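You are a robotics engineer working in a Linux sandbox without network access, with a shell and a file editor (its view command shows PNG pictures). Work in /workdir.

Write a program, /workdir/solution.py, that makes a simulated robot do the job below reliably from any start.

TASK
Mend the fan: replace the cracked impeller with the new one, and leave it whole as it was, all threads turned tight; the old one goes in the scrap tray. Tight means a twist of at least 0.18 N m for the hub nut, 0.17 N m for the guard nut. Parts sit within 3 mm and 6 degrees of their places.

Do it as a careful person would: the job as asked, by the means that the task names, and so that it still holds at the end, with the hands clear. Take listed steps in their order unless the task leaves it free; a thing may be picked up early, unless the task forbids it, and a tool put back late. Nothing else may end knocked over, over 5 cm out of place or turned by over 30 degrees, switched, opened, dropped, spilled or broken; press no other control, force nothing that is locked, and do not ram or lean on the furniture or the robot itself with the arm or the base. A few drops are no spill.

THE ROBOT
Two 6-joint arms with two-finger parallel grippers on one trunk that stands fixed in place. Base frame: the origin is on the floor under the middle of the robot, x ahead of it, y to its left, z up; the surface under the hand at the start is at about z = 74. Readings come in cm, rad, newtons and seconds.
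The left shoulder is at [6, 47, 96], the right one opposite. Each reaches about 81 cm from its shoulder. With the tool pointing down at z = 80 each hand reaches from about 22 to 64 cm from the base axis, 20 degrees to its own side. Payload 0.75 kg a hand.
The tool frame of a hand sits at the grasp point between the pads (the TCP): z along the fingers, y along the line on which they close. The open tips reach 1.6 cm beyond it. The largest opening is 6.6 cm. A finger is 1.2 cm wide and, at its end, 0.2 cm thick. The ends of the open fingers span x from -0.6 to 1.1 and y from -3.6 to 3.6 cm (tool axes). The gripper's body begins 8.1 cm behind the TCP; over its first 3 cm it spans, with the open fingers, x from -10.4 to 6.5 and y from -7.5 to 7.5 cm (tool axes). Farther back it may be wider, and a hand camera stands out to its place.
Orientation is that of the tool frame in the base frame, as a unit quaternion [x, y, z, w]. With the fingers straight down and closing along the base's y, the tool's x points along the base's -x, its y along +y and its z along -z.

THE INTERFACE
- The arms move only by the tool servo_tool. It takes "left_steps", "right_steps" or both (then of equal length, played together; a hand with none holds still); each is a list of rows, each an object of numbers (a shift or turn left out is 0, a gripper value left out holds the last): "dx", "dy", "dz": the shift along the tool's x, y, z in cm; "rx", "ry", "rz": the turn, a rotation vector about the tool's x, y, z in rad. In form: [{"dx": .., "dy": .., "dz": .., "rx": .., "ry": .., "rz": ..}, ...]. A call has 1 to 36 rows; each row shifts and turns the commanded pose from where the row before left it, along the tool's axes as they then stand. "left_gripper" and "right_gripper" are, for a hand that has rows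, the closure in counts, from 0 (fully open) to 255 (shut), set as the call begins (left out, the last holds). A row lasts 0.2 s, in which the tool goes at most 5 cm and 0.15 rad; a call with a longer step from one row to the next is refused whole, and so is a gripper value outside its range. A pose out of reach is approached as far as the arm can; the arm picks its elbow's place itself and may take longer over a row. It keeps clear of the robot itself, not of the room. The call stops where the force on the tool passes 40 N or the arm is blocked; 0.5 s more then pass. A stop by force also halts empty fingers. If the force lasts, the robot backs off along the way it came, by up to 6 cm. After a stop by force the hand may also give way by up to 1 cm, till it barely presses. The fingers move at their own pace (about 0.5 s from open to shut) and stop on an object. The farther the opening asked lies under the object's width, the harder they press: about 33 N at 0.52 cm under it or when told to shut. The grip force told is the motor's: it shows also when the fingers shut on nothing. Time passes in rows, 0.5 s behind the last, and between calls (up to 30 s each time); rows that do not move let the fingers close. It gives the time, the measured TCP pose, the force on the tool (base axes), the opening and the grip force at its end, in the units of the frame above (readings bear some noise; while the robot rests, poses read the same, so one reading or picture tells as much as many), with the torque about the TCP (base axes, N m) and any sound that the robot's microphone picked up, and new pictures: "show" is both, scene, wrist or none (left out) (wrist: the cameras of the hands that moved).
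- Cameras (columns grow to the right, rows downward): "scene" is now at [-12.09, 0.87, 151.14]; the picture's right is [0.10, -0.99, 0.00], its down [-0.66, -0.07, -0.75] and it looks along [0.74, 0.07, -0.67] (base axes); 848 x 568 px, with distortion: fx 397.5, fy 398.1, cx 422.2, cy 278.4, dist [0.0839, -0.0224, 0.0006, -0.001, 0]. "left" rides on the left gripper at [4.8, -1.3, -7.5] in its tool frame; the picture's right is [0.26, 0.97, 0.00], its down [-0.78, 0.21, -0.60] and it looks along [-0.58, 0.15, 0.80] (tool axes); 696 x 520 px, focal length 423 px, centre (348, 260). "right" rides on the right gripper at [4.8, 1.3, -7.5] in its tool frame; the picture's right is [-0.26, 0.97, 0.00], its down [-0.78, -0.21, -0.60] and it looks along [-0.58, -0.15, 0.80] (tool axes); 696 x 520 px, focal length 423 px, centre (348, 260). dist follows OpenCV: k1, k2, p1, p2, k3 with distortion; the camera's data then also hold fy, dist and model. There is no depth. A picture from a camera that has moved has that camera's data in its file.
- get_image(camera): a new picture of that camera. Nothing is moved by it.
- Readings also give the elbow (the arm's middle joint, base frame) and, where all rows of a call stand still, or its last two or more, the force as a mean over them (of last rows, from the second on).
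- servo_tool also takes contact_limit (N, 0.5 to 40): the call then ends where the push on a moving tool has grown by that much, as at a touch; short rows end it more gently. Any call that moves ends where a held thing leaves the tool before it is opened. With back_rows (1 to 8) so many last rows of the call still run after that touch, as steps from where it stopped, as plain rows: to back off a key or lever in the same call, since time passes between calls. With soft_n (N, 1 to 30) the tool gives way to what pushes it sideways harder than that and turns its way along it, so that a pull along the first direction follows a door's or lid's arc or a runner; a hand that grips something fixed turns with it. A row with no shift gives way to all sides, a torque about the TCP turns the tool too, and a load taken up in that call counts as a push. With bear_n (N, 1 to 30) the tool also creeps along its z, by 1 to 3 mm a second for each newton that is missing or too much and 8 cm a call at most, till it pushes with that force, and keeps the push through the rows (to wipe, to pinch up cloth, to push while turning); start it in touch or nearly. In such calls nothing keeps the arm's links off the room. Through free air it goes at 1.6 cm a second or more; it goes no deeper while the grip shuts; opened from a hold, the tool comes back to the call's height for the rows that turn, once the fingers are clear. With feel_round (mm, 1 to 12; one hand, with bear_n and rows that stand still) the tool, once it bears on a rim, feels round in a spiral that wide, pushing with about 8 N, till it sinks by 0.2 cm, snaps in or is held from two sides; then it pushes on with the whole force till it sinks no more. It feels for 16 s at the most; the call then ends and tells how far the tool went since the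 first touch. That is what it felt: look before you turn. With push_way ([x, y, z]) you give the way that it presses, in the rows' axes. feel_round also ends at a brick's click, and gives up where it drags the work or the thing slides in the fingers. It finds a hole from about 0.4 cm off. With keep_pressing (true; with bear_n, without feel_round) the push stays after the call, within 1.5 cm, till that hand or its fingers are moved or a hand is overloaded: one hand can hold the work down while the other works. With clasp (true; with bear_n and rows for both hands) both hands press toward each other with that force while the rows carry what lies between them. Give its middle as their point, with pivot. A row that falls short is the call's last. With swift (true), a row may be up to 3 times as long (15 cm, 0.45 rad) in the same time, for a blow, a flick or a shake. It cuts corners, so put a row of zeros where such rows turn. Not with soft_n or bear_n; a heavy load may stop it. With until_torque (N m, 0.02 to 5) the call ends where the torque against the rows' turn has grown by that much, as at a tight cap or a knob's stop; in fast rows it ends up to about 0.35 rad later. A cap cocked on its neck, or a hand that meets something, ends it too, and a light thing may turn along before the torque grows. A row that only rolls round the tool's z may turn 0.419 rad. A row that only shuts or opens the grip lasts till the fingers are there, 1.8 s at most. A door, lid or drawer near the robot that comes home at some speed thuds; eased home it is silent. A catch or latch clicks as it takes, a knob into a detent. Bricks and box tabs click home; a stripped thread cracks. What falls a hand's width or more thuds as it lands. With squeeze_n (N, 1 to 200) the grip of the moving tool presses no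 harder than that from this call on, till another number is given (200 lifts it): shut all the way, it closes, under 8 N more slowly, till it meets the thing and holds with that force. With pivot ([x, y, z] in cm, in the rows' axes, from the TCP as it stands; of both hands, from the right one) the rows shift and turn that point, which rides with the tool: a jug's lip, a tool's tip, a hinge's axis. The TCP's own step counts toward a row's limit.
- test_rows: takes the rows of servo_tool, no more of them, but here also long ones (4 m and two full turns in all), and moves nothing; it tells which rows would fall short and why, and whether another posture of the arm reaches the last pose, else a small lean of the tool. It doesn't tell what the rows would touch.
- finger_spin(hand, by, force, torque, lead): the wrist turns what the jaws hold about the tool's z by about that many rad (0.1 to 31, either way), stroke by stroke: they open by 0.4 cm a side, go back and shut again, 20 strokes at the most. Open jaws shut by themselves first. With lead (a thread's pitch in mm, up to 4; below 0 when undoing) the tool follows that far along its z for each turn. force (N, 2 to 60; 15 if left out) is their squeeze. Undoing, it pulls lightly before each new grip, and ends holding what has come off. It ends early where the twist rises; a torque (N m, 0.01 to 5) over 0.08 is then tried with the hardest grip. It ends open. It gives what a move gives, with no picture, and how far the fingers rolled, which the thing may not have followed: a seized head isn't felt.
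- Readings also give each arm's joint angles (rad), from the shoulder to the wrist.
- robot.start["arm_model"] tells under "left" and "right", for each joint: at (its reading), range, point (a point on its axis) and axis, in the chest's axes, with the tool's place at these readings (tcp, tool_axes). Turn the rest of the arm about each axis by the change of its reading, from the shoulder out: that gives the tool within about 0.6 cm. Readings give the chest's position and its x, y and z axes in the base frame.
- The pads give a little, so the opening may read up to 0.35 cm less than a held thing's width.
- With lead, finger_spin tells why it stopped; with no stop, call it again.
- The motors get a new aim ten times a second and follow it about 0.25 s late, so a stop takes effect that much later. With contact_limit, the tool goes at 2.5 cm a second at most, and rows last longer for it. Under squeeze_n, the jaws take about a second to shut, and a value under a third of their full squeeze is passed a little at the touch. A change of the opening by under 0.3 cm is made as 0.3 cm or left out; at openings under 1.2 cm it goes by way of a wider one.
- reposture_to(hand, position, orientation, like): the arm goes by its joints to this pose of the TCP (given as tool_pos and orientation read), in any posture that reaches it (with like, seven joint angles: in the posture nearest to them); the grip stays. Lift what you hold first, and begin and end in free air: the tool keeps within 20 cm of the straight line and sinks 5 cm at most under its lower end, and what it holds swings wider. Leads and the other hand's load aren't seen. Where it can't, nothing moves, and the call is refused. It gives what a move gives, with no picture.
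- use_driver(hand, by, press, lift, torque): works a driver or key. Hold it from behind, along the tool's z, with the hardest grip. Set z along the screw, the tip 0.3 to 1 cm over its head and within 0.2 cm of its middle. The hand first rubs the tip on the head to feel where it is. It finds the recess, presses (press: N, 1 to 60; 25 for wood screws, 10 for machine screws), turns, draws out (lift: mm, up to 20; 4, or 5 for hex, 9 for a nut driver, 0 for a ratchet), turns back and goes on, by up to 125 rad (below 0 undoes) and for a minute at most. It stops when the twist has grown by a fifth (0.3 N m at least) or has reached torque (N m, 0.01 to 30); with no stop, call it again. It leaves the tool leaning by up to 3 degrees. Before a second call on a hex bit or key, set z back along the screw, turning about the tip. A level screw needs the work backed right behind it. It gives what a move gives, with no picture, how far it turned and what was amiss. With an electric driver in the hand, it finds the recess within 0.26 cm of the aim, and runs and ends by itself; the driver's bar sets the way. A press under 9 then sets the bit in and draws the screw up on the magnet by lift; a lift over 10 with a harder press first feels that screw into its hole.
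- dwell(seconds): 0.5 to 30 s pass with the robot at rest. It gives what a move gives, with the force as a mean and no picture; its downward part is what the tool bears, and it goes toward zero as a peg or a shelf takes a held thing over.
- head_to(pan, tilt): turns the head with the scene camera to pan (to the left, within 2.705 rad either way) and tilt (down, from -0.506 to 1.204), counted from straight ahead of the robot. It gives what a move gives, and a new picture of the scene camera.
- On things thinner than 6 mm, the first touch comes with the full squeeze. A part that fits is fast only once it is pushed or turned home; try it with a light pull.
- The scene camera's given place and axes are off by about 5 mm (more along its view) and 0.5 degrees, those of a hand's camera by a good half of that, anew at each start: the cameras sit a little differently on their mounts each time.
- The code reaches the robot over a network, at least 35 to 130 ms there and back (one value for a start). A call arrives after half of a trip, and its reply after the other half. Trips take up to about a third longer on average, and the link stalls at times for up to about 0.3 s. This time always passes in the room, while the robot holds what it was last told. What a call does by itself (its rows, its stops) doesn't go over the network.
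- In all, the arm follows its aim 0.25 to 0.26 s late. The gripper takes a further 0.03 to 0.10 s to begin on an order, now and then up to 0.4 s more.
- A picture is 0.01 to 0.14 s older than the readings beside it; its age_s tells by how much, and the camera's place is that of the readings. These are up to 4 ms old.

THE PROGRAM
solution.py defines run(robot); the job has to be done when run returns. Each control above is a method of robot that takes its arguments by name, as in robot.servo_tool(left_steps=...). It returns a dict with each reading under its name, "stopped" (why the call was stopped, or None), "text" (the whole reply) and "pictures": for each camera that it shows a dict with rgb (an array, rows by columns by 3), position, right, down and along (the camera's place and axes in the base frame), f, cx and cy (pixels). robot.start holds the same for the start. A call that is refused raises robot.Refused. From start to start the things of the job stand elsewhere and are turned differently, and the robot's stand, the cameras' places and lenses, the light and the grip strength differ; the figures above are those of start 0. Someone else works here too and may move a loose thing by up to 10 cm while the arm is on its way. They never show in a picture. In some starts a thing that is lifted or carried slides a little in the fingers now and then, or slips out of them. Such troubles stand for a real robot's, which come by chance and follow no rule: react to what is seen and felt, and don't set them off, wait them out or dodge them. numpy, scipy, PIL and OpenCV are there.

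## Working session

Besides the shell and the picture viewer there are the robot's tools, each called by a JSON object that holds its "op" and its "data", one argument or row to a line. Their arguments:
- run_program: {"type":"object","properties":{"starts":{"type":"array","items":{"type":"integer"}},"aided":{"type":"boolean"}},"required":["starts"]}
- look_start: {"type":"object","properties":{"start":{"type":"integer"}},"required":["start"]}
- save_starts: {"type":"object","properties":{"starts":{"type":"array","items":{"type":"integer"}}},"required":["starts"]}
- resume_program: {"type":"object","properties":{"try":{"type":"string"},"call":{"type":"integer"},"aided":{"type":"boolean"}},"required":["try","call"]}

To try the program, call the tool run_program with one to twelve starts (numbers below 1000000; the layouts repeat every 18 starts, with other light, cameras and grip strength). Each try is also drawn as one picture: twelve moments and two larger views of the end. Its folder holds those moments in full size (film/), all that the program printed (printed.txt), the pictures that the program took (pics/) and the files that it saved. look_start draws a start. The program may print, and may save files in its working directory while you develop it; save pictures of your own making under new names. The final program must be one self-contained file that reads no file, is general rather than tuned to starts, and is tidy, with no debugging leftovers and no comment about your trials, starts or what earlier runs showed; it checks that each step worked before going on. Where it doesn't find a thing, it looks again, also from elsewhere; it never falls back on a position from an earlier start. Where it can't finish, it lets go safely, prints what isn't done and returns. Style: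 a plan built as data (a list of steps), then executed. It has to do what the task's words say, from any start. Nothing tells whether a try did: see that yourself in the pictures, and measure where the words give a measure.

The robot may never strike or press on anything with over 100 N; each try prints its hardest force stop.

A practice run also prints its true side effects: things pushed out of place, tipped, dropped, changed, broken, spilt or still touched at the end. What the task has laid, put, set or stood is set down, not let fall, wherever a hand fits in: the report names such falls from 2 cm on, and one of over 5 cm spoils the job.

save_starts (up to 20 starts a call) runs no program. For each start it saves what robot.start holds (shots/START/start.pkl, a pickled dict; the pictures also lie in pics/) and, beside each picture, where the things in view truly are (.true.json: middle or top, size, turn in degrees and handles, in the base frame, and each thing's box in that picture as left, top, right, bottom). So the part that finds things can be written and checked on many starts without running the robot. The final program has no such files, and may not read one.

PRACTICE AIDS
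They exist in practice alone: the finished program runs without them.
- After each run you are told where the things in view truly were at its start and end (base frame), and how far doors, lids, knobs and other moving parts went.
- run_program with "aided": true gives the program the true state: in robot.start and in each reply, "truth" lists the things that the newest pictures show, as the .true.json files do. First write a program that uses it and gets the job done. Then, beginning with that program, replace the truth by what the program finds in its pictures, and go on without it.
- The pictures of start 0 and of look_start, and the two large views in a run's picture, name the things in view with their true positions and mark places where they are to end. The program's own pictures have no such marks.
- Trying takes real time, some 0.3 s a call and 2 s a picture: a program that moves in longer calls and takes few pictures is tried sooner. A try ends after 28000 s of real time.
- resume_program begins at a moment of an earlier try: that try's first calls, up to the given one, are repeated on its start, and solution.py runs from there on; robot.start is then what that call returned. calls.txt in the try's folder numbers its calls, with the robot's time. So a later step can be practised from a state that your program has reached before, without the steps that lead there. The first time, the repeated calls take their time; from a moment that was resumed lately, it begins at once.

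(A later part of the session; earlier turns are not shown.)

```bash
cd /workdir && cat src/p6*.py
```

```text
# ---------------------------------------------------------------- the bench: finding, taking and setting down

FAN_DOUBT = (1, 1, 1, 0.06, 0.06, 0.1)
NEAR_DOUBT = (0.5, 0.5, 0.5, 0.02, 0.02, 0.04)
PART_DOUBT = (0.6, 0.6, 0.6, 0.05, 0.05, 0.1)
NUT_DOUBT = (0.4, 0.4, 0.3, 0.001, 0.001, 0.001)
RESTS = {"left": (28, 52, 102), "right": (30, -38, 102)}
LOOKOUTS = {"left": [(40, 45, 100), (38, 22, 100), (52, 35, 100)], "right": [(38, -22, 100), (35, -3, 100)]}
TABLE_MIDDLE = np.array([45, 15, TABLE])
PAD_MIDDLE = pose((0.07, 0, 0))

# outlines: upright and fallen; width: the opening that holds it; gape: the opening that goes round it;
# tips: their height over its foot in the grip; slant: the tilt at which a fallen nut rests
Kind = namedtuple("Kind", "outlines hulls width gape tips top radius colour slant")
GUARD_NUT = Kind((guard_nut, fallen_guard_nut), NUT_HULLS, 2.3, 3.2, 1.25, D.nut_top, D.nut_r, BLUE, 1.19)
HUB_NUT = Kind((hub_nut, fallen_hub_nut), HUB_NUT_HULLS, 2.8, 4.0, 1.1, D.hub_nut_top, D.hub_nut_r, RED, 1.0)
IMPELLER = Kind((impeller, impeller), IMPELLER_HULLS, 4.28, 5.6, 2.9, D.hub_top, 7.5, ANY, None)
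GUARD = Kind((loose_guard, loose_guard), guard_hulls(), 3.78, 5.2, 3.26, D.knob_top - D.rim_top, 10.8, DARK, None)


class Part:
    """A part of the fan. Its seat is given in the fan's frame; a nut's angles are counted from there, anticlockwise."""

    def __init__(self, name, kind, seat, fitted=True, angle=0.0):
        self.__dict__.update(kind._asdict())
        self.name, self.kind, self.seat, self.fitted = name, kind, seat, fitted
        self.is_nut = kind.slant is not None
        self.pose, self.astray = None, False
        self.hold = None                                     # the tool's pose in its frame, where the usual grip can't be had
        self.angle = self.snug = self.easy = angle           # where it is turned to, where it bears, and where it last ran easily
        self.awkward = 0                                     # the higher, the less is known of where a nut's corners are

    @property
    def shape(self):
        return self.outlines[self.hold is not None]

    @property
    def doubt(self):
        return NUT_DOUBT if self.is_nut and self.hold is None else PART_DOUBT

    @property
    def slack(self):
        return self.angle - self.snug

    @property
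    def place(self):
        return self.seat @ pose((0, 0, PITCH * self.slack / TURN), (0, 0, self.angle))


def found(fit, what, least=0.5):
    if fit.support < least or fit.count < 8:
        raise Trouble("the %s doesn't show where it should be" % what)
    return fit.pose


def intrusion(relief, T, opening):
    """How deep the hand at pose T would reach into things."""
    points = apply(T, hand_points(opening))
    return max((relief[cells(points)] - points[:, 2]).max(), 0)


class Bench:
    def __init__(self, robot):
        self.robot = robot
        self.left, self.right = Hand(robot, "left"), Hand(robot, "right")
        self.nuts = [Part("guard nut", GUARD_NUT, post(k, D.nut_seat), angle=-k * THIRD) for k in range(3)]
        self.guard = Part("guard", GUARD, GUARD_SEAT)
        self.hub_nut = Part("hub nut", HUB_NUT, pose((0, 0, D.hub_seat)))
        self.old = Part("cracked impeller", IMPELLER, pose((0, 0, D.hub_foot)))
        self.new = Part("new impeller", IMPELLER, self.old.seat, fitted=False)
        self.parts = self.nuts + [self.guard, self.hub_nut, self.old, self.new]
        self.fan = self.home = self.tray = self.free = self.tall = self.bearing = None
        self.skew = np.zeros(3)                              # from the head's chart to the left arm's readings
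        camera = robot.start["pictures"]["scene"]
        now, wanted = np.array(camera["along"]), TABLE_MIDDLE - camera["position"]
        self.gaze = np.array(robot.start["head pan, tilt"]) + [
            np.arctan2(wanted[1], wanted[0]) - np.arctan2(now[1], now[0]), np.arcsin(now[2]) - np.arcsin(wanted[2] / length(wanted))]

    # ---- getting about

    @property
    def floor(self):
        return TABLE if self.fan is None else max(self.fan[2, 3], TABLE - 0.5)

    def loose(self, but):
        return [part for part in self.parts if not (part.fitted or part is but)]

    def relief(self, but):
        """How high things stand over each cell, leaving out one part."""
        heights = np.where(GRID[..., 0] < ROBOT_FRONT + 1, 7.5, 25.0 * self.tall)
        fan, posts = self.fan[:3, 3], [(self.fan @ post(k))[:3, 3] for k in range(3)]
        heights[distance_from(self.tray[:3, 3]) < 12] = D.tray_top - 0.5
        heights[distance_from(fan) < 8.6] = D.ring_z[0] if self.guard.fitted else D.rim_top
        heights[distance_from(fan) < 7.4] = D.ring_z[0] if self.guard.fitted else D.hub_foot + 2
        drums = [(fan, 2.2, D.knob_top if self.guard.fitted else D.shaft_top)] + [(place, 1.3, D.nut_seat + 2) for place in posts]
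        for part in self.loose(but):
            drums += [(part.pose[:3, 3], min(part.radius, 2.2), part.top), (part.pose[:3, 3], part.radius, 0.6 * part.top)]
        for place, radius, top in drums:
            heights = np.maximum(heights, top * (distance_from(place) < radius))
        return self.floor + ndimage.maximum_filter(heights, 5)

    def handy_turn(self, hand, part, T, held, roll):
        """The turn about its axis with which a part is best put at T: clear of things, at ease, and near a roll of the wrist.

        Gives its drawback first.
        """
        relief, options = self.relief(part), []
        for turn in np.arange(36) * TURN / 36:
            tool = T @ spin(turn) @ inverse(held)
            drawback = hand.strain(tool) + 2 * intrusion(relief, tool, part.gape)
            if drawback < np.inf:
                options.append((drawback + 0.1 * abs(hand.roll_at(tool) - roll), drawback, turn))
        return min(options)[1:] if options else (np.inf, 0.0)

    def travel(self, hand, T, width=None):
        upended = any(part.astray or part.hold is not None for part in self.parts if not part.is_nut)
        hand.travel(T, self.floor + (26 if upended else 21.5 if hand.load is self.guard else 19.5), width)

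    def rest(self, hand):
        T = hand.over(pose(RESTS[hand.side]), 0, 0.0)
        if hand.load:
            T = pose(np.r_[RESTS[hand.side][:2], TABLE + 22])
            T = T @ spin(self.handy_turn(hand, hand.load, T, hand.held, hand.wrist)[1]) @ inverse(hand.held)
        if length(difference(T, nudged(hand.aim, -hand.lag))) > 0.1:
            self.travel(hand, T)

    def views(self):
        """Pictures of the table: from the head with the arms aside, then from the hands."""
        for pan in (0, 0.2, -0.2):
            for hand in (self.right, self.left):
                self.rest(hand)
            yield undistorted(self.robot.head_to(pan=float(self.gaze[0] + pan), tilt=float(self.gaze[1]))["pictures"]["scene"])
        for hand in (self.left, self.right):
            for place in [] if hand.load else LOOKOUTS[hand.side]:
                for roll in (0.0, 2.6):
                    self.travel(hand, hand.over(pose(place), 0, roll), WIDEST)
                    yield hand.look()
                    if hand is self.right:
                        self.rest(hand)
            self.rest(hand)

    def seek(self, spot, what):
        for view in self.views():
            T = spot(view)
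            if T is not None:
                return view, T
        raise Trouble("the %s is nowhere to be seen" % what)

    # ---- the fan

    def fan_shape(self):
        if self.guard.fitted:
            return together(plate, guard, *(mounted(nut.place, guard_nut) if nut.fitted else mounted(post(k), eyelet)
                                            for k, nut in enumerate(self.nuts)))
        if self.hub_nut.fitted:
            return together(frame, mounted(self.hub_nut.place, hub_nut))
        return together(frame, mounted(self.old.seat, hub)) if self.old.fitted or self.new.fitted else frame

    def sight_fan(self, hand, reach=30, doubt=FAN_DOUBT, turns=(0,), lifts=(0,)):
        view = hand.look_past_load()
        self.fan = found(locate(view, self.fan_shape(), self.fan, doubt, reach, turns, lifts), "fan", 0.42)
        return view

    def spot_any_fan(self, view):
        if all(nut.fitted for nut in self.nuts):
            return spot_fan(view)
        level = pose(np.r_[self.fan[:2, 3], TABLE]) @ spin(heading(self.fan))
        reach = int(12 * view.f / length(level[:3, 3] - view.camera[:3, 3]))
        fit = locate(view, self.fan_shape(), level, (1, 1, 0.3, 0.01, 0.01, 0.1), min(reach, 150), np.arange(-0.5, 0.51, 0.1))
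        return fit.pose if fit.support > 0.45 and fit.count > 100 else None

    def find_fan(self, hand):
        """Looks at the whole fan from above, and about the table if it isn't there."""
        for last in (False, True):
            self.travel(hand, hand.over(pose(self.fan[:3, 3]), 26, 0.0), GUARD_NUT.gape)
            try:
                return self.sight_fan(hand, 72, turns=(-0.08, 0, 0.08), lifts=(-1, 0, 1))
            except Trouble:
                if last:
                    raise
                self.fan = self.seek(self.spot_any_fan, "fan")[1]

    # ---- parts that have been moved or have fallen

    def look_round(self, hand, part, place, distances):
        """Pictures of a place from several sides, each from the least distance at which the hand fits in."""
        relief, taken = self.relief(part), []
        for distance, bearing in product(distances, heading(hand.tool) + np.arange(12) * TURN / 12):
            T = pose(place) @ spin(bearing) @ DOWNWARD @ pose(-apply(hand.mount, distance * UP))
            if all(abs(wrap(bearing - other)) > 1.5 for other in taken) and intrusion(relief + 3, T, WIDEST) == 0 and hand.strain(T) < 1:
                taken.append(bearing)
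                self.travel(hand, T, WIDEST)
                yield hand.look()

    def suspects(self, view, part):
        """Poses at which a picture shows something like a part, other than its fellows."""
        fellows = [self.fan @ other.place if other.fitted else other.pose for other in self.parts if other.kind is part.kind and other is not part]
        if not part.is_nut:
            tops = [view.camera[:3, 3] + view.rays(middle)[0] * view.f * D.knob_r / radius for middle, radius in discs(view)]
            fits = [tumbled(view, part.shape, part.top, top) for top in tops if -4 < top[2] - TABLE < 24]
            poses = [fit.pose for fit in sorted(fits, key=lambda fit: -fit.support) if fit.support > 0.65 and fit.count > 100]
            flat = spot_impeller(view) if part is self.new and view.camera[2, 3] > TABLE + 60 else None
            return [T for T in poses + [flat] if T is not None and all(length((T - other)[:2, 3]) > 6 for other in fellows)]
        poses = []
        for height in (0, D.hub_foot + 2, D.ring_z[2]):
            places = spot_nuts(view, part.colour, part.radius, height)
            for other in fellows:
                seen = view.on_plane(view.project(apply(other, UP)), TABLE + height + 1.2)[0, :2]
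                places.sort(key=lambda place: length(place - seen))
                places = places[1:] if places and length(places[0] - seen) < 4 else places
            poses += [pose(np.r_[place, TABLE + height]) for place in places
                      if (length(place - self.fan[:2, 3]) < 11 if height else not self.tall[cells(place)])]
        return poses

    def inspect(self, hand, part, T):
        """The pose of a part that is suspected at T, from close by; None if it isn't there. A nut is seen from two sides."""
        tilts = (part.slant, np.pi / 2) if T[2, 3] < TABLE + 1 else np.arange(1, 6) * np.pi / 6
        supports = []
        for view in self.look_round(hand, part, apply(T, 0.6 * part.top * UP), (20, 26, 32, 38)[not part.is_nut:]):
            near = [S for S in self.suspects(view, part) if length((S - T)[:3, 3]) < 4.5]
            if near and not part.is_nut:
                return near[0]
            if near:
                T = min(near, key=lambda S: length((S - T)[:3, 3]))
                turns = [spin(heading(part.pose)), DOWNWARD] + [spin(a) @ tip(tilt) for a, tilt in product(np.arange(12) * TURN / 12, tilts)]
                fits = [refine([(view, part.outlines[1])], T @ pose(1.3 * UP) @ turn @ pose(-1.3 * UP), (1, 1, 1, 0.02, 0.02, 0.2)) for turn in turns]
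                supports.append([fit.support for fit in fits])
            if len(supports) == 2:
                break
        if supports and np.mean(supports, 0).max() > 0.6:
            return fits[np.mean(supports, 0).argmax()].pose

    def hunt(self, hand, part):
        """Finds a part that has gone astray, and a grip for it."""
        last, tried = np.r_[part.pose[:2, 3], TABLE + 3], []
        for view in chain(self.look_round(hand, part, last, (34, 40)), self.views()):
            for T in sorted(self.suspects(view, part), key=lambda T: length(T[:3, 3] - last) // 3):
                if all(length((T - other)[:3, 3]) > 3 for other in tried):
                    tried.append(T)
                    T = self.inspect(hand, part, T)
                    if T is not None:
                        part.pose = T
                        self.choose_grip(hand, part)
                        part.astray, part.awkward = False, part.awkward + 1
                        return
        raise Trouble("the %s is nowhere to be seen" % part.name)

    def choose_grip(self, hand, part):
        """Keeps to the usual grip if the part stands on the table with room about it, or else finds the best other one."""
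        relief, part.hold = self.relief(part), None
        if part.pose[2, 2] > 0.98 and part.pose[2, 3] < self.floor + 2.5 and hand.reaches(hand.over(part.pose, part.top + 2, lean=0.3)):
            if part is self.guard:
                part.pose = min((part.pose @ spin(k * THIRD) for k in range(3)), key=lambda T: abs(hand.roll_at(hand.over(T @ spin(self.bearing), 3))))
            T = self.grasp(hand, part, part.tips, *self.usual_grip(hand, part))
            if hand.strain(T) < np.inf and intrusion(relief, lifted(T, 0.5), part.gape) == 0:
                return
        options = []
        for bearing, lean in product(np.arange(24) * TURN / 24, np.arange(-2.7, 0.8, 0.1) if part.is_nut else np.arange(-0.6, 0.65, 0.1)):
            hold = pose((part.tips + 0.5) * UP) @ spin(bearing) @ DOWNWARD @ tip(lean) @ pose((0.55 - FINGER_TIP) * UP) @ PAD_MIDDLE
            T = part.pose @ hold
            depth = intrusion(relief - 0.3, T, part.gape + 0.8)
            if T[2, 2] < -0.6 and depth < 2.5:
                crooked = 2 * max(-0.8 - lean, 0) + 0.2 * (lean > 0) if part.is_nut else 1.1 * abs(lean)
                options.append((np.arccos(min(1, -T[2, 2])) + 3 * depth + crooked, hold))
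        for _, hold in sorted(options, key=lambda option: option[0]):
            if hand.strain(part.pose @ hold) < 0.5 and hand.reaches(part.pose @ hold @ pose(-6 * UP)):
                part.hold = hold
                return
        raise Trouble("the %s lies where it can't be got at" % part.name)

    # ---- taking parts

    def sight(self, hand, part, reach=18, turns=(0,), lifts=(0,), doubt=None):
        """Looks at a part; a guard nut's ridges correct its angle."""
        view = hand.look()
        if part.fitted and part.kind is GUARD_NUT:
            self.fan = refine([(view, self.fan_shape())], self.fan, NEAR_DOUBT, (12, 8, 6, 4, 3, 2)).pose
            part.pose = pose(part.pose[:3, 3], (self.fan @ part.place)[:3, :3])
        fit = locate(view, part.shape, part.pose, doubt or part.doubt, reach, turns, lifts)
        part.astray = not part.fitted
        part.pose, part.astray = found(fit, part.name), False
        if part.shape is guard_nut:
            slip = knurl(view, part.pose) or 0.0
            part.pose = part.pose @ spin(slip)
            part.angle += slip * part.fitted

    def usual_grip(self, hand, part):
        """The wrist's roll and the tool's lean with which a part is taken from the table."""
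        leans = part.kind is IMPELLER and part.hold is None
        return -2.8 if part.is_nut else None, hand.lean_for(part.pose, part.top + 2) if leans else None

    def grasp(self, hand, part, tips, roll=None, lean=None):
        if part.hold is not None:
            return part.pose @ part.hold @ pose((part.tips - tips) * UP)
        T = part.pose @ spin(self.bearing) if part is self.guard else part.pose
        return hand.over(T, tips, roll, lean) @ PAD_MIDDLE

    def centre(self, hand, part, tips, within, roll=None, lean=None, there=False):
        """Brings the open fingers to the middle of a part, by sight."""
        for attempt in range(4):
            if attempt or not there:
                hand.settle(self.grasp(hand, part, tips, roll, lean), within)
            self.sight(hand, part)
            miss = difference(hand.tool, self.grasp(hand, part, tips, roll, lean))
            miss = max(length(miss[:2]), abs(miss[2]) / 1.5)
            if miss < within:
                return
        if miss > 0.4:
            raise Trouble("the fingers don't get to the middle of the %s" % part.name)

    def check_grip(self, hand, part):
        if abs(hand.opening - part.width) > 0.3:
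            raise Trouble("the fingers didn't close on the %s" % part.name)

    def sight_load(self, hand):
        """Finds anew how the load sits in the fingers: it may have slid, turned, or swung between the pads."""
        part, view = hand.load, hand.look()
        turns = np.arange(-5, 6) * 0.03 if part is self.guard else (0,)
        fit = refine([(view, part.shape)], hand.tool @ hand.held, part.doubt)
        for swing in (0, 0.12, -0.12, 0.25, -0.25, 0.4, -0.4, 0.55, -0.55):
            if fit.support < 0.6 or (swing == 0 and part is self.guard):
                guess = hand.tool @ pose(1.3 * UP) @ tip(swing) @ pose(-1.3 * UP) @ hand.held
                fit = max(fit, locate(view, part.shape, guess, part.doubt, 30, turns), key=lambda fit: (fit.support - 0.2) * fit.count)
            if part.is_nut:
                break
        T = found(fit, part.name + " in the fingers", 0.35)
        if part.shape is guard_nut:
            T = T @ spin(knurl(view, T) or 0.0)
        hand.held = inverse(hand.tool) @ T

    def lift(self, hand, part, height, step, force):
        """Lifts the gripped part; tells whether it came."""
        hand.load, hand.held = part, inverse(hand.tool) @ part.pose
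        fitted, part.fitted = part.fitted, False
        if hand.pull(height, step, force, part.pose[:3, 2] if fitted else UP):
            hand.load, part.fitted = None, fitted
            return False
        if part.is_nut and part.hold is not None:
            self.right_load(hand)
        else:
            self.sight_load(hand)
        return True

    def right_load(self, hand):
        """Counts a fallen nut as upright at the lean of the hand that stands it up, or else brings it nearer to that."""
        lean = np.arctan2(hand.held[0, 2], -hand.held[2, 2])
        lean = np.clip(lean if lean > -1.22 else lean + hand.load.slant, -0.75, 0.5)
        hand.held = pose(apply(hand.held, 1.5 * UP)) @ inverse(DOWNWARD @ tip(lean)) @ pose(-1.5 * UP)

    def pick(self, hand, part, roll=None, lean=None, height=3.0, step=1.0):
        """Takes a part that has just been seen from above."""
        self.centre(hand, part, part.top + (0.9 if part.hold is None else 1.6), 0.2, roll, lean)
        self.centre(hand, part, part.tips, 0.12, roll, lean)
        hand.grip(0)
        part.astray = not part.fitted
        self.check_grip(hand, part)
        if not self.lift(hand, part, height, step, 15):
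            raise Trouble("the %s sticks" % part.name)

    def take(self, hand, part):
        """Takes a loose part, in whatever grip can be had."""
        if hand.load is part:
            return
        if part.astray:
            self.hunt(hand, part)
        usual, (roll, lean) = part.hold is None, self.usual_grip(hand, part)
        self.travel(hand, self.grasp(hand, part, part.top + 5, roll, lean), part.gape if usual else part.gape + 0.8)
        turns = (0,) if part.is_nut else np.arange(0, TURN / 5, 0.1) if lean is not None else (-0.1, 0, 0.1)
        self.sight(hand, part, 75, turns, (-1, 0, 1), (1, 1, 1) + part.doubt[3:])
        self.pick(hand, part, roll, lean, 3.0 if usual else 7.0)

    def recover(self, part):
        """Sees to it that a loose part can be had in the usual grip."""
        if part.astray:
            self.hunt(self.left, part)
        if part.hold is not None:
            self.park(part)

    # ---- setting parts down

    def parking_spot(self, part, avoid=()):
        """A clear place on the table within the left arm's easy reach; the guard's is kept free from the first."""
        things = [(other.pose, other.radius) for other in self.loose(part)] + [(T, 3) for T in avoid]
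        if part is not self.guard and self.guard.fitted and self.old.fitted:
            things.append((self.parking_spot(self.guard), GUARD.radius))
        fan = pose(-self.skew) @ self.fan
        free = self.free & ~covered(apply(fan, PLATE_CORNERS))
        for T, radius in things:
            free &= distance_from(T[:3, 3] - self.skew) > radius
        reach, apart = distance_from(self.left.shoulder - self.skew[:2]), distance_from(fan[:3, 3])
        wanted = part.radius + (6 if part.is_nut else 3)
        cost = (3 * np.maximum(wanted - clearance(free), 0) + 5 * np.maximum(23.5 - apart, 0) + 0.05 * apart
                + 0.2 * np.maximum(np.abs(reach - 43) - 9, 0) + 5 * np.maximum(np.abs(reach - 42) - 14.5, 0))
        return pose(np.r_[GRID[np.unravel_index(cost.argmin(), cost.shape)] + self.skew[:2], self.fan[2, 3]])

    def hover(self, hand, part):
        """Carries the load to over a place that is clear and has room for the hand; gives the pose it is to have there."""
        options = []
        while len(options) < 10 and sum(drawback < 1 for drawback, _ in options) < 3:
            T = self.parking_spot(part, [T for _, T in options])
            drawback, turn = self.handy_turn(hand, part, T, hand.held, hand.wrist)
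            options.append((drawback, T @ spin(turn)))
            if drawback < 1:
                self.travel(hand, lifted(options[-1][1], 6) @ inverse(hand.held))
                chart = Chart(hand.look_past_load())
                under = chart.seen & (distance_from(T[:3, 3]) < part.radius + 2)
                if (under & ~chart.wood).sum() <= 0.25 * under.sum():
                    return options[-1][1]
        T = min(options[::-1], key=lambda option: max(option[0], 1))[1]
        self.travel(hand, lifted(T, 6) @ inverse(hand.held))
        return T

    def let_go(self, hand):
        part, hand.load = hand.load, None
        part.pose, part.astray = hand.tool @ hand.held, True
        hand.grip(part.gape)
        hand.shift((0, 0, 3.5), 1)
        if part.hold is None or not part.is_nut:
            self.sight(hand, part, 30, (0,) if part.is_nut else (-0.1, -0.05, 0, 0.05, 0.1))

    def set_down(self, hand, part):
        """Stands the load on the table, and lets go once it bears."""
        T = self.hover(hand, part)
        if not part.is_nut:
            self.sight_load(hand)
        hand.move(lifted(T, 2.5) @ inverse(hand.held))
        if not hand.lower(5.5, 0.3, 6):
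            raise Trouble("the %s doesn't come to rest" % part.name)
        self.let_go(hand)

    def park(self, part):
        """Leaves a part standing on the table, where it can be had in the usual grip."""
        hand = self.left
        for _ in range(4):
            self.take(hand, part)
            self.set_down(hand, part)
            if part.astray:
                self.hunt(hand, part)
            elif part.hold is not None:
                self.choose_grip(hand, part)
            if part.hold is None:
                return
        raise Trouble("the %s doesn't stand up" % part.name)
```

```bash
cd /workdir && sed -n 1,270p src/p7*.py
```

```text
# ---------------------------------------------------------------- the job

DEGREE = np.pi / 180
THREAD = 6 * TURN - 3 * DEGREE       # from where a thread takes to where its nut bears
# A guard nut's neck has eight corners. Near the seat they catch on the spoke beside it unless the guard lies away from that nut,
# and one tight nut clamps the guard. So each nut is started at an angle that leaves its last corner behind before it bears.
CORNERS, START_ANGLE, CATCH_RANGE, SHORT_OF_SEAT = TURN / 8, 17 * DEGREE, 140 * DEGREE, 13 * DEGREE
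TIGHT = 0.33                         # N m as read at the wrist, whose friction is part of the reading
ROCKING_SLIDE = 4.5
HUB_NUT_LEAD = pose((-0.11, 0, 0))


class Job(Bench):
    def __init__(self, robot):
        super().__init__(robot)
        self.aside = 0.5                                     # where a nut first touches its stud, by turns to either side
        self.awkward = []                                    # guard nuts that have caught, the latest last

    # ---- getting ready

    def calibrate(self):
        for hand in (self.right, self.left):
            self.rest(hand)
            hand.calibrate()

    def take_stock(self):
        view, self.new.pose = self.seek(spot_impeller, "new impeller")
        self.tray = spot_tray(view)
        if self.tray is None:
            self.tray = self.seek(spot_tray, "scrap tray")[1]

    def make_room(self, rocking=None):
        """Draws the fan to where the arms reach it, with room for it to slide when the guard is rocked away from a nut."""
        view, seen = self.seek(spot_fan, "fan")
        self.fan, self.free = seen, free_table(view, seen)
        self.find_fan(self.left)
        self.skew = (self.fan - seen)[:3, 3]
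        if length(self.skew[:2]) > 4:
            raise Trouble("the fan has been moved")
        self.home = self.fan if self.home is None else self.home
        slide = None if rocking is None else -ROCKING_SLIDE * (seen @ post(rocking))[:3, 0]
        shift = working_shift(self.free, seen, (self.left.shoulder - self.skew[:2], self.right.shoulder), slide)
        self.draw_fan(self.fan[:3, 3] + shift, 0.9)

    # ---- work at the guard's knob

    def straddle_knob(self, bearings, tips=13.4):
        hand = self.left
        bearing = min(bearings, key=lambda a: abs(hand.roll_at(hand.over(self.fan @ spin(a), tips))))
        self.travel(hand, hand.over(self.fan @ spin(bearing), 15.8), GUARD.gape)
        self.sight_fan(hand, 45, turns=(-0.05, 0, 0.05))
        hand.settle(hand.over(self.fan @ spin(bearing), 15.0), 0.2)
        self.sight_fan(hand)
        hand.settle(hand.over(self.fan @ spin(bearing), tips), 0.12, 3)

    def grip_knob(self, bearings):
        """Grips the knob; gives the commanded pose and the tool's place."""
        hand = self.left
        self.straddle_knob(bearings)
        hand.grip(0)
        self.check_grip(hand, self.guard)
        return hand.aim, hand.tool[:3, 3]

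    def leave_knob(self, base, start):
        hand = self.left
        for _ in range(2):
            moved = (hand.tool[:3, 3] - start) * [1, 1, 0]
            hand.play(hand.way(pose(moved) @ base, 0.7))
        self.fan = pose(moved) @ self.fan
        hand.grip(GUARD.gape)
        hand.shift((0, 0, 3), 1.5)
        self.sight_fan(hand, 45, turns=(-0.1, -0.05, 0, 0.05, 0.1))

    def draw_fan(self, goal, within):
        hand = self.left
        for attempt in range(4):
            if length((goal - self.fan[:3, 3])[:2]) < within * (1 + attempt / 2):
                return
            base, start = self.grip_knob(np.arange(6) * TURN / 6)
            by = goal - self.fan[:3, 3]
            for _ in range(30):
                moved = hand.tool[:3, 3] - start
                rest = (by - moved) * [1, 1, 0]
                if length(rest) < 0.3 or length(((hand.aim - base)[:3, 3] - moved)[:2]) > 5:
                    break
                hand.shift(rest * min(1, 1.8 / length(rest)) + UP * np.clip(0.03 * (hand.force[2] + 2), -0.3, 0.3), 0.6)
            self.leave_knob(base, start)
        raise Trouble("the fan doesn't slide")

    def rock_guard(self, k):
        """Walks the guard away from a nut that still clamps it."""
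        hand = self.left
        base, start = self.grip_knob((k * THIRD, k * THIRD + np.pi))
        axes = (self.fan @ post(k))[:3, :3]
        for _ in range(3):
            away = axes[:, 0] @ (hand.tool[:3, 3] - start) - 2.5
            for side, up in ((0, 0), (1.2, 1.3), (0, 0), (-1.2, 1.3)):
                hand.play(hand.way(pose(axes @ (away, side, up)) @ base, 0.7))
                hand.grip(0)
        hand.play(hand.way(pose(axes @ (away, 0, 0)) @ base, 0.7))
        self.leave_knob(base, start)

    def push_guard(self, k):
        """Pushes the unclamped guard away from a nut, with one finger on its knob."""
        hand = self.left
        self.straddle_knob((k * THIRD + np.pi / 2, k * THIRD - np.pi / 2), 13.5)
        base, start, away = hand.aim, hand.tool[:3, 3], -(self.fan @ post(k))[:3, 0]
        for push in np.arange(0.3, 2.8, 0.3):
            hand.play([pose(push * away) @ base])
            if (hand.tool[:3, 3] - start) @ away > 1.05:
                break
        hand.play([pose(push * share * away) @ base for share in (0.6, 0.3, 0.2)])
        hand.shift((0, 0, 4))

    # ---- turning nuts

    def grip_height(self, nut):
        """The tips stay over the guard's wires."""
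        return max(nut.tips, 12.1 - nut.place[2, 3]) if nut.kind is GUARD_NUT else nut.tips

    def straddle(self, nut, roll):
        hand = self.left
        self.travel(hand, hand.over(self.fan @ nut.place, 4, roll), nut.gape)
        self.sight_fan(hand, 45, turns=(-0.05, 0, 0.05))
        nut.pose = self.fan @ nut.place
        self.centre(hand, nut, nut.top + 0.55, 0.2, roll)
        self.centre(hand, nut, self.grip_height(nut), 0.15, roll)

    def release(self, nut):
        self.left.grip(nut.gape)
        self.sight(self.left, nut)
        self.left.shift((0, 0, 3.5))

    def regrip(self, nut, roll):
        hand = self.left
        rise = (self.grasp(hand, nut, self.grip_height(nut)) - hand.tool)[2, 3]
        hand.roll(roll, np.clip(rise, -0.1, 0.1), nut.gape)
        self.centre(hand, nut, self.grip_height(nut), 0.22, roll, there=True)

    def stroke(self, nut, by, shut=True):
        """Turns a nut anticlockwise by this much, following its thread; gives the twist against that."""
        hand, before = self.left, self.left.wrist
        hand.roll(hand.roll_at(hand.aim) - by, PITCH * by / TURN, 0 if shut else None)
        self.check_grip(hand, nut)
        by, twist = before - hand.wrist, -np.sign(by) * hand.torque[2]
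        nut.angle += by
        nut.pose = nut.pose @ pose((0, 0, PITCH * by / TURN), (0, 0, by))
        return twist

    def creep(self, nut, goal, limit):
        """Turns a gripped nut to an angle in small steps, unless it stalls or the twist passes a limit; gives the greatest twist of late."""
        hand, sense = self.left, np.sign(goal - nut.angle)
        twists, stalled = [0.0], 0
        while sense * (goal - nut.angle) > DEGREE and twists[-1] < limit and stalled < 9:
            if sense * hand.wrist < 0.05 - ROLL_LIMIT:
                self.regrip(nut, sense * ROLL_LIMIT)
                hand.grip(0)
            before = nut.angle
            careful = twists[-1] > 0.15 or abs(nut.slack) < 15 * DEGREE
            twists.append(self.stroke(nut, sense * min(0.06 if careful else 0.16, sense * (goal - nut.angle)), False))
            if max(twists[-2:]) > 0.22 and nut.kind is GUARD_NUT:     # the pads may slip: go by the ridges
                nut.angle = before + 0.6 * (nut.angle - before)
                self.sight(hand, nut)
            moves = sense * (nut.angle - before) > 0.02 and nut.kind is GUARD_NUT
            stalled = stalled + 1 if twists[-1] > 0.2 and not moves else 0
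        return max(twists[-9:])

    def spin_to(self, nut, goal):
        """Turns a straddled nut, clear of its seat, to an angle by whole strokes; ends with it gripped."""
        hand, sense = self.left, np.sign(goal - nut.angle)
        while sense * (goal - nut.angle) > 10 * DEGREE:
            if ROLL_LIMIT + sense * hand.wrist < 0.3:
                self.regrip(nut, sense * ROLL_LIMIT)
            if self.stroke(nut, sense * min(sense * (goal - nut.angle), ROLL_LIMIT + sense * hand.roll_at(hand.aim))) > 0.3:
                raise Trouble("the %s turns hard" % nut.name)

    def slacken(self, k):
        hand, nut = self.left, self.nuts[k]
        for _ in range(5):
            self.straddle(nut, ROLL_LIMIT)
            if nut.slack < CATCH_RANGE:
                hand.grip(0)
                self.creep(nut, nut.snug + CATCH_RANGE, np.inf)
            if nut.slack > CATCH_RANGE - 2 * DEGREE:
                self.spin_to(nut, nut.snug + 1.8 * TURN)
                return self.release(nut)
            self.release(nut)
            self.make_room(k)
            self.rock_guard(k)
        raise Trouble("a guard nut stays caught")

    def unscrew(self, nut):
        hand = self.left
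        if not nut.fitted:
            return
        self.straddle(nut, ROLL_LIMIT)
        if nut.slack < 0.5:
            hand.grip(0)
            self.creep(nut, nut.snug + 0.5, np.inf)
        self.spin_to(nut, nut.snug + 6.3 * TURN)
        while nut.slack < 10 * TURN:
            if hand.opening > nut.width + 0.3:
                hand.grip(0)
            if self.lift(hand, nut, 2.4, 0.3, 6):
                return
            self.spin_to(nut, nut.angle + 1.9 * ROLL_LIMIT)
        raise Trouble("the %s doesn't come off" % nut.name)

    def take_off_nut(self, k):
        nut = self.hub_nut if k is None else self.nuts[k]
        self.unscrew(nut)
        self.park(nut)

    # ---- guard and impellers off

    def take_off_guard(self):
        hand, part = self.left, self.guard
        if part.fitted:
            self.bearing = min(np.pi + np.arange(3) * THIRD, key=lambda a: abs(hand.roll_at(hand.over(self.fan @ spin(a), 15))))
            self.travel(hand, hand.over(self.fan @ spin(self.bearing), 17), part.gape)
            self.sight_fan(hand, 45, turns=(-0.05, 0, 0.05))
            part.pose = self.fan @ part.seat
            self.pick(hand, part, height=2.8, step=0.4)
        self.park(part)

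    def sight_tray(self, view):
        T = spot_tray(view)
        if T is None:
            raise Trouble("the scrap tray doesn't show where it should be")
        return T

    def scrap_impeller(self):
        hand, part, fan = self.right, self.old, self.fan
        self.rest(self.left)
        if part.fitted:
            lean = hand.lean_for(fan, D.shaft_top + 3 + part.tips)
            self.tray = self.seek(spot_tray, "scrap tray")[1]
            self.travel(hand, hand.over(self.tray, 12, lean=lean), WIDEST)
            view = hand.look()
            self.tray = found(refine([(view, tray)], self.sight_tray(view), (1, 1, 1, 0.03, 0.03, 0.1), (16, 12, 8, 4, 3, 2)), "scrap tray")
            try:
                self.travel(hand, hand.over(fan, 16, lean=lean), part.gape)
                view = self.sight_fan(hand, 90, turns=(-0.1, -0.05, 0, 0.05, 0.1), lifts=(-1, 0, 1))
                blade_fits = [refine([(view, impeller)], self.fan @ part.seat @ spin(a), (0.2, 0.2, 0.2, 0.005, 0.005, 0.1))
                              for a in np.arange(0, TURN / 5, 0.06)]
                part.pose = max(blade_fits, key=lambda fit: fit.support).pose
            finally:
                self.fan = fan
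            self.pick(hand, part, lean=lean, height=7.2, step=0.8)
        self.fetch(hand, part)
        roll = hand.wrist
        self.travel(hand, hand.carrying(lifted(self.tray, 7), roll))
        self.sight_load(hand)
        seen = self.sight_tray(hand.look_past_load())
        if length((seen - self.tray)[:2, 3]) > 1.5:
            self.tray = pose(np.r_[seen[:2, 3], self.tray[2, 3]]) @ spin(heading(seen))
        hand.poise(hand.carrying(lifted(self.tray, 5), roll), 0.3)
        hand.lower(7.5, 0.3, 6)
        self.sight_load(hand)
        resting = inverse(self.tray) @ hand.tool @ hand.held
        if resting[2, 3] > D.tray_floor + 1.5 or resting[2, 2] < 0.98:
            raise Trouble("the cracked impeller doesn't get down into the tray")
        self.let_go(hand)
        self.rest(hand)

    # ---- putting parts on

    def feel_for(self, T, hole, doubt, bite):
        """Taps about the tool's pose T, where a miss has left the best chance, until the load sinks onto its stud."""
        hand = self.left
```

```bash
cd /workdir && sed -n 271,520p src/p7*.py; cat dev/wrap.py
```

```text
        places = np.stack(np.meshgrid(*[np.linspace(-3, 3, 61) * doubt] * 2), -1)
        chance = np.exp(-(places ** 2).sum(2) / 2 / doubt ** 2)
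        for _ in range(20):
            aim = places.reshape(-1, 2)[ndimage.gaussian_filter(chance, 8 * hole / doubt).argmax()]
            reached = aim + hand.tap(pose(np.r_[aim, 0]) @ T)[:2]
            if hand.force[2] < 3.5:
                hand.lower(bite + 0.3, max(0.1, bite / 5), 3, T[:3, :3] @ hand.held[:3, :3] @ -UP)
            if (hand.tool - T)[2, 3] < -bite:
                return
            chance *= 1 - 0.9 / (1 + (np.linalg.norm(places - reached, axis=2) / hole) ** 6)
        raise Trouble("the %s doesn't find its place" % hand.load.name)

    def push_home(self, part):
        """Lowers the load along its studs or shaft, lets go on its seat, and checks that it lies there."""
        hand, seat = self.left, self.fan @ part.seat
        for _ in range(4):
            hand.lower(6, 0.3, 4, -seat[:3, 2])
            self.sight_load(hand)
            lying = inverse(seat) @ hand.tool @ hand.held
            if lying[2, 3] < 0.35 and lying[2, 2] > np.cos(0.045):
                self.let_go(hand)
                part.fitted = True
                self.spots.pop(part, None)
                return
            hand.wiggle()
        raise Trouble("the %s doesn't go home" % part.name)

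    def fit_impeller(self):
        hand, part = self.left, self.new
        if part.fitted:
            return
        if hand.load is not part:
            lean = hand.lean_for(part.pose, part.top + 2)
            self.travel(hand, hand.over(self.fan, 18, lean=lean), part.gape)
            self.sight_fan(hand, 60, turns=(-0.05, 0, 0.05))
            hand.poise(hand.over(self.fan, D.shaft_top + 1.2 + part.tips, lean=lean), 0.2)
            self.sight_fan(hand)
            self.fetch(hand, part)
        roll = hand.wrist

        def goal(height):
            return hand.carrying(self.fan @ pose((0, 0, D.shaft_top + height)), roll)

        self.travel(hand, goal(4))
        self.sight_load(hand)
        hand.poise(goal(1.2))
        self.sight_load(hand)
        self.sight_fan(hand, 18, (0.2, 0.2, 0.1, 0.004, 0.004, 0.02))
        self.feel_for(goal(0.25), 0.12, 0.2, 0.9)
        self.push_home(part)

    def fit_guard(self):
        hand, part = self.left, self.guard
        if part.fitted:
            return
        if hand.load is not part:
            self.travel(hand, hand.over(self.fan @ spin(self.bearing), 17), part.gape)
            self.sight_fan(hand, 45, turns=(-0.05, 0, 0.05))
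            hand.poise(hand.over(self.fan @ spin(self.bearing), 15), 0.2)
            self.sight_fan(hand)
            self.fetch(hand, part)

        def goal(height):
            return self.fan @ pose((0, 0, D.stud_top + height)) @ inverse(hand.held)

        self.travel(hand, goal(4))
        self.sight_load(hand)
        hand.poise(goal(0.9))
        self.sight_load(hand)
        self.sight_fan(hand, 18, (0.15, 0.15, 0.05, 0.003, 0.003, 0.01))
        self.feel_for(goal(0.25), 0.08, 0.13, 0.8)
        self.push_home(part)

    def start_thread(self, nut):
        """Sets a nut on its stud, gives it a turn, and tries with a pull whether the thread has taken."""
        hand, on_post = self.left, nut.kind is GUARD_NUT
        self.fetch(hand, nut, -2.8)
        top = nut.seat @ pose((0, 0, (D.stud_top if on_post else D.shaft_top) - nut.seat[2, 3]))
        self.travel(hand, hand.carrying(self.fan @ top @ pose((0, 0, 5)), -2.8))
        self.sight_load(hand)
        self.sight_fan(hand, 45, turns=(-0.05, 0, 0.05))
        angle = heading(inverse(self.fan @ top) @ hand.carrying(self.fan @ top, -2.82) @ hand.held)
        angle -= (angle - START_ANGLE) % CORNERS * on_post

        def goal(height):
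            return self.fan @ top @ pose((0, 0, height), (0, 0, angle)) @ inverse(hand.held)

        hand.poise(goal(3.5), 0.15)
        view = self.sight_fan(hand, 18, NEAR_DOUBT)
        if on_post:
            rise = pose((0, 0, D.stud_top))
            fit = locate(view, stud, self.fan @ top @ inverse(rise), (0.15, 0.15, 0.001, 1e-4, 1e-4, 1e-4), 9)
            top = inverse(self.fan) @ fit.pose @ rise if fit.support > 0.4 else top
        hand.poise(goal(0.6))
        self.sight_load(hand)
        self.sight_fan(hand, 18, NEAR_DOUBT)
        # A touch beside the hole gives the height, and with it the depth that the picture left in doubt.
        self.aside = -self.aside
        T = goal(0)
        hand.poise(T @ pose((0, self.aside, -0.45)), 0.15)
        if not hand.lower(1.5, 0.1, 3):
            raise Trouble("the %s doesn't touch its stud" % nut.name)
        ray = (T @ hand.mount)[:3, 3] - (T @ hand.held)[:3, 3]
        self.feel_for(pose(ray * (hand.tool - T)[2, 3] / ray[2]) @ T @ (np.eye(4) if on_post else HUB_NUT_LEAD), 0.06, 0.11, 0.12)
        nut.pose = hand.tool @ hand.held
        nut.angle = heading(inverse(self.fan @ nut.seat) @ nut.pose)
        nut.snug = nut.angle - THREAD
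        self.stroke(nut, hand.roll_at(hand.aim) - ROLL_LIMIT, False)
        if not hand.pull(2.1, 0.3, 6):
            raise Trouble("the thread of the %s hasn't taken" % nut.name)
        hand.load, nut.fitted = None, True
        self.spots.pop(nut, None)

    def screw_on(self, k):
        """Screws a nut on to short of where it can catch."""
        nut = self.hub_nut if k is None else self.nuts[k]
        if nut.fitted:
            self.straddle(nut, -ROLL_LIMIT)
        else:
            self.start_thread(nut)
        strokes = (nut.slack - CATCH_RANGE) // (2 * ROLL_LIMIT)
        self.spin_to(nut, nut.angle - max(strokes, 0) * 1.99 * ROLL_LIMIT)
        self.release(nut)

    def set_nut(self, nut, goal, limit):
        """Turns a nut that is near its seat to an angle or a twist; gives the twist."""
        self.straddle(nut, np.sign(goal - nut.angle) * ROLL_LIMIT)
        self.left.grip(0)
        if goal < nut.snug + CATCH_RANGE < nut.angle:
            self.spin_to(nut, nut.snug + CATCH_RANGE)
        twist = self.creep(nut, goal, limit)
        self.release(nut)
        return twist

    def tighten_hub_nut(self):
        if self.set_nut(self.hub_nut, self.hub_nut.snug - TURN, TIGHT + 0.02) < TIGHT - 0.04:
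            raise Trouble("the hub nut doesn't get tight")

    def tighten_guard_nuts(self):
        """All but one nut wait just short of their seats; the last goes home with the guard pushed away from it, and then they follow."""
        order = list(dict.fromkeys(self.awkward[::-1] + [2, 1, 0]))[::-1]
        for nut in self.nuts:
            if nut.slack < SHORT_OF_SEAT - 4 * DEGREE:
                self.set_nut(nut, nut.snug + SHORT_OF_SEAT, np.inf)
        for k in order:
            nut = self.nuts[k]
            if k == order[-1] or nut.slack > SHORT_OF_SEAT + 3 * DEGREE:
                self.push_guard(k)
                if k == order[-1]:
                    self.drive_home(k, True)
                elif self.set_nut(nut, nut.snug + SHORT_OF_SEAT, 0.27) > 0.27:
                    self.caught(k)
        for k in order[:-1]:
            self.drive_home(k, False)

    def drive_home(self, k, guard_away):
        nut = self.nuts[k]
        twist = self.set_nut(nut, nut.snug - TURN, TIGHT)
        if twist < TIGHT - 0.06:
            raise Trouble("a guard nut doesn't get tight")
        late, early = nut.slack < -25 * DEGREE, nut.slack > -4 * DEGREE
        if late:
            nut.snug = nut.angle + 10 * DEGREE
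        if late and not guard_away or early and self.awkward.count(k) < 3:
            self.caught(k)

    def caught(self, k):
        nut = self.nuts[k]
        self.awkward.append(k)
        self.set_nut(nut, max(nut.angle + 20 * DEGREE, nut.snug + SHORT_OF_SEAT), np.inf)
        raise Trouble("a guard nut caught before its seat")

    def put_fan_back(self):
        self.draw_fan(self.home[:3, 3], 1.5)
        if abs(wrap(heading(self.fan) - heading(self.home))) > 0.4:
            raise Trouble("the fan stands turned")

    def stand_clear(self):
        for hand in (self.right, self.left):
            self.rest(hand)

    # ---- carrying out the plan

    def back_off(self, failures):
        """Gets the hands free of the work. After a second failure the load is set down, for a fresh start."""
        for hand in (self.left, self.right):
            if not hand.load and hand.opening < WIDEST - 1.2:
                hand.grip(hand.opening + 0.9)
            if hand.tool[2, 3] < TABLE + 19:
                hand.shift((0, 0, min(6, TABLE + 20 - hand.tool[2, 3])), 1)
        if self.left.load and failures > 1:
            self.park(self.left.load)
        if self.fan is not None and not self.left.load and not self.right.load:
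            self.rest(self.right)
            self.find_fan(self.left)

    def attempt(self, step, *arguments):
        try:
            step(*arguments)
            return True
        except (Trouble, self.robot.Refused) as trouble:
            print("trouble:", trouble)
            return False

    def carry_out(self, plan):
        for number, (text, step, *arguments) in enumerate(plan):
            for failures in range(1, 6):
                if self.attempt(step, self, *arguments):
                    break
                self.attempt(self.back_off, failures + 1 if failures == 5 else failures)
            else:
                self.attempt(self.stand_clear)
                print("not done:", "; ".join(text for text, *_ in plan[number:]))
                return
        print("done: the fan is mended")


PLAN = [
    ("find the hand cameras' places", Job.calibrate),
    ("find the new impeller and the tray", Job.take_stock),
    ("draw the fan within reach", Job.make_room, 2),
    ("slacken the second guard nut", Job.slacken, 1),
    ("slacken the first guard nut", Job.slacken, 0),
    ("rock the guard away from the third nut", Job.rock_guard, 2),
    ("slacken the third guard nut", Job.slacken, 2),
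    ("draw the fan between the arms", Job.make_room),
    *[("take off guard nut %d" % (k + 1), Job.take_off_nut, k) for k in range(3)],
    ("take off the guard", Job.take_off_guard),
    ("take off the hub nut", Job.take_off_nut, None),
    ("put the cracked impeller in the scrap tray", Job.scrap_impeller),
    ("fit the new impeller", Job.fit_impeller),
    ("screw on the hub nut", Job.screw_on, None),
    ("tighten the hub nut", Job.tighten_hub_nut),
    ("fit the guard", Job.fit_guard),
    *[("screw on guard nut %d" % (k + 1), Job.screw_on, k) for k in range(3)],
    ("tighten the guard nuts", Job.tighten_guard_nuts),
    ("put the fan back in its place", Job.put_fan_back),
    ("take the hands clear", Job.stand_clear),
]


def run(robot):
    Job(robot).carry_out(PLAN)


# ---- development only: logging, checkpoints, resuming
import pickle, os, sys, time, traceback, functools
np.set_printoptions(precision=2, suppress=True, linewidth=250)
_S = dict(robot=None, job=None, depth=0, t=0.0, base=0, f=None)
def log(*a):
    _S['f'].write('%7.1f #%d %s%s\n' % (_S['t'], _S['base'] + _S['robot'].n, '  ' * _S['depth'], ' '.join(str(x) for x in a))); _S['f'].flush()
def _short(x):
    if isinstance(x, Part): return x.name + (str(_S['job'].nuts.index(x)) if x in _S['job'].nuts else '')
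    if isinstance(x, Hand): return x.side[0].upper()
    if isinstance(x, Job): return ''
    if isinstance(x, np.ndarray): return '%s@%.0f' % (x[:3, 3], np.degrees(heading(x))) if x.shape == (4, 4) else str(x) if x.size < 8 else 'arr'
    if isinstance(x, (float, np.floating)): return '%.2f' % x
    if isinstance(x, (tuple, list)): return '(' + ','.join(_short(y) for y in x[:6]) + ')'
    if isinstance(x, (View, np.bool_, bool)) or callable(x): return str(x) if not isinstance(x, View) and not callable(x) else '.'
    return str(x)
def traced(cls, name, after=None, enter=True):
    fn = getattr(cls, name, None)
    if fn is None: return
    @functools.wraps(fn)
    def wrapped(*a, **k):
        head = name + ' ' + ' '.join(_short(x) for x in a) + ' ' + ' '.join('%s=%s' % (n, _short(x)) for n, x in k.items())
        if enter: log(head)
        _S['depth'] += 1
        try: r = fn(*a, **k)
        except Exception as e:
            log('!!', name, repr(e)); raise
        finally: _S['depth'] -= 1
        if after: log('=' if enter else head + ' =', after(r, *a))
        return r
    setattr(cls, name, wrapped)
def _truth(name, T):
    tr = _S['robot'].truth or []
    c = [t for t in tr if t['name'].endswith(name) and 'centre' in t]
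    return min(c, key=lambda t: length(np.array(t['centre'][:2]) - T[:2, 3])) if c and T is not None else None
def _partinfo(part):
    job = _S['job']; t = _truth(part.name, part.pose); fr = _truth('fan frame', job.fan); s = _short(part.pose)
    if 'nut' in part.name:
        s += ' ang %.0f slack %.0f' % (np.degrees(part.angle), np.degrees(part.slack))
        if t and fr and part.fitted:
            s += ' angerr %.0f' % wrap(np.degrees(part.angle + heading(part.seat)) - (t['yaw'] - fr['yaw']), 360)
        elif t: s += ' headerr %.0f' % wrap(np.degrees(heading(part.pose)) - t['yaw'] - 90, 360)
    return s + (' true %s y%s t%s' % (t['centre'], t['yaw'], t['tilt']) if t else '')
def _faninfo():
    job = _S['job']; fr = _truth('fan frame', job.fan)
    return _short(job.fan) + ' tilt %.1f' % np.degrees(np.arccos(min(1, job.fan[2, 2]))) + (' true %s y%s t%s' % (fr['centre'][:2], fr['yaw'] + 90, fr['tilt']) if fr else '')
def _hs(h): return 'p %s F %s w %.2f' % (h.tool[:3, 3], h.force, h.opening)
_read = Hand.read
def _read2(self, reply):
    _read(self, reply); _S['t'] = reply['time_s']; extra = reply.get('text', '').split('head pan')[-1].split('\n', 1)[1:]
    if _S['job'] and (reply.get('stopped') or extra): log('REPLY', reply.get('stopped'), extra, _hs(self))
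Hand.read = _read2
_look = Hand.look
def _look2(self):
    v = _look(self); f = sys._getframe(1); names = []
    while f and len(names) < 3:
        if f.f_code.co_name not in ('wrapped', 'look_past_load'): names.append(f.f_code.co_name)
        f = f.f_back
    self.robot.note('pic', '/'.join(names[::-1]), v.camera, self.tool, self.opening); return v
Hand.look = _look2
_found = found
def found(fit, what, *a, **k):
    _S['fit'] = 'sup %.2f n%d' % (fit.support, fit.count)
    try: return _found(fit, what, *a, **k)
    except Trouble: log('!! fit', what, _S['fit'], _short(fit.pose)); raise
for _n in dir(Job):
    if _n.startswith('_') or _n in ('carry_out', 'attempt', 'fan_shape', 'grasp', 'grip_height', 'check_grip', 'views', 'travel', 'rest') or not callable(getattr(Job, _n)): continue
    if _n == 'sight_fan': traced(Job, _n, lambda r, j, *a: _S['fit'] + ' ' + _faninfo(), False)
    elif _n == 'sight': traced(Job, _n, lambda r, j, h, p, *a: _S['fit'] + ' ' + _partinfo(p) + ' off %s' % (inverse(h.tool) @ p.pose)[:3, 3], False)
    elif _n == 'sight_load': traced(Job, _n, lambda r, j, h: _S['fit'] + ' held %s tilt %.1f w %.2f' % (_short(h.held), np.degrees(np.arccos(min(1, (h.tool @ h.held)[2, 2]))), h.opening), False)
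    elif _n == 'stroke': traced(Job, _n, lambda r, j, nut, *a: 'tw %.2f ang %.0f slack %.0f F %s' % (r, np.degrees(nut.angle), np.degrees(nut.slack), j.left.force), False)
    elif _n in ('creep', 'lift', 'parking_spot', 'set_nut', 'spot_part', 'seek', 'spot_any_fan', 'sight_tray'): traced(Job, _n, lambda r, *a: _short(r))
    else: traced(Job, _n)
traced(Hand, 'tap', lambda r, h, *a: '%s %s' % (r, _hs(h)), False)
for _n in ('lower', 'pull'): traced(Hand, _n, lambda r, h, *a: '%s %s' % (r, _hs(h)), False)
for _n in ('poise', 'settle'): traced(Hand, _n, lambda r, h, T, *a: 'miss %s lag %s' % (difference(T, h.tool)[:3], h.lag[:3]), False)
traced(Hand, 'travel', lambda r, h, *a: _hs(h), False)
_PLAIN = (np.ndarray, float, int, bool, type(None), np.floating, np.bool_, str)
def _pack(x, job):
    if isinstance(x, Part): return ('__part', job.parts.index(x))
    if isinstance(x, dict): return ('__dict', [(_pack(k, job), _pack(v, job)) for k, v in x.items()])
    if isinstance(x, (list, set)): return ('__' + type(x).__name__, [_pack(v, job) for v in x])
    return x
def _unpack(x, job):
    if isinstance(x, tuple) and x and isinstance(x[0], str):
        if x[0] == '__part': return job.parts[x[1]]
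        if x[0] == '__dict': return {_unpack(k, job): _unpack(v, job) for k, v in x[1]}
        if x[0] == '__list': return [_unpack(v, job) for v in x[1]]
        if x[0] == '__set': return {_unpack(v, job) for v in x[1]}
    return x
def _owners(job): return [job, job.left, job.right] + job.parts
def save_state(job, index):
    skip = {'latest', 'robot', 'left', 'right', 'nuts', 'parts', 'guard', 'hub_nut', 'old', 'new', 'kind', 'name', 'seat'} | set(Kind._fields)
    st = [{k: _pack(v, job) for k, v in o.__dict__.items() if k not in skip} for o in _owners(job)]
    n = _S['base'] + job.robot.n
    pickle.dump((index, n, st), open('state_%02d_%d.pkl' % (index, n), 'wb'))
def run(robot):
    _S['robot'] = robot = Recorder(robot); _S['f'] = open('log.txt', 'w'); t0 = time.process_time()
    _S['job'] = job = Job(robot); first = 0
    if RESUME:
        first, _S['base'], st = pickle.load(open('/workdir/runs/' + RESUME, 'rb'))
        _S['base'] -= 0
        for o, d in zip(_owners(job), st): o.__dict__.update({k: _unpack(v, job) for k, v in d.items()})
    def hook(index, step):
        def hooked(job, *a):
            save_state(job, index); log('==== STEP', index, PLAN[index][0])
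            if index == STOP: raise SystemExit
            return getattr(job, step.__name__)(*a)
        return hooked
    plan = [(text, hook(i, step), *a) for i, (text, step, *a) in enumerate(PLAN)][first:]
    try:
        if 'experiment' in globals(): experiment(job, plan)
        else: job.carry_out(plan)
    except SystemExit: pass
    except Exception: log(traceback.format_exc()); print(traceback.format_exc()[-700:])
    print('t %.0f calls %d cpu %.0f' % (_S['t'], _S['base'] + robot.n, time.process_time() - t0))
```

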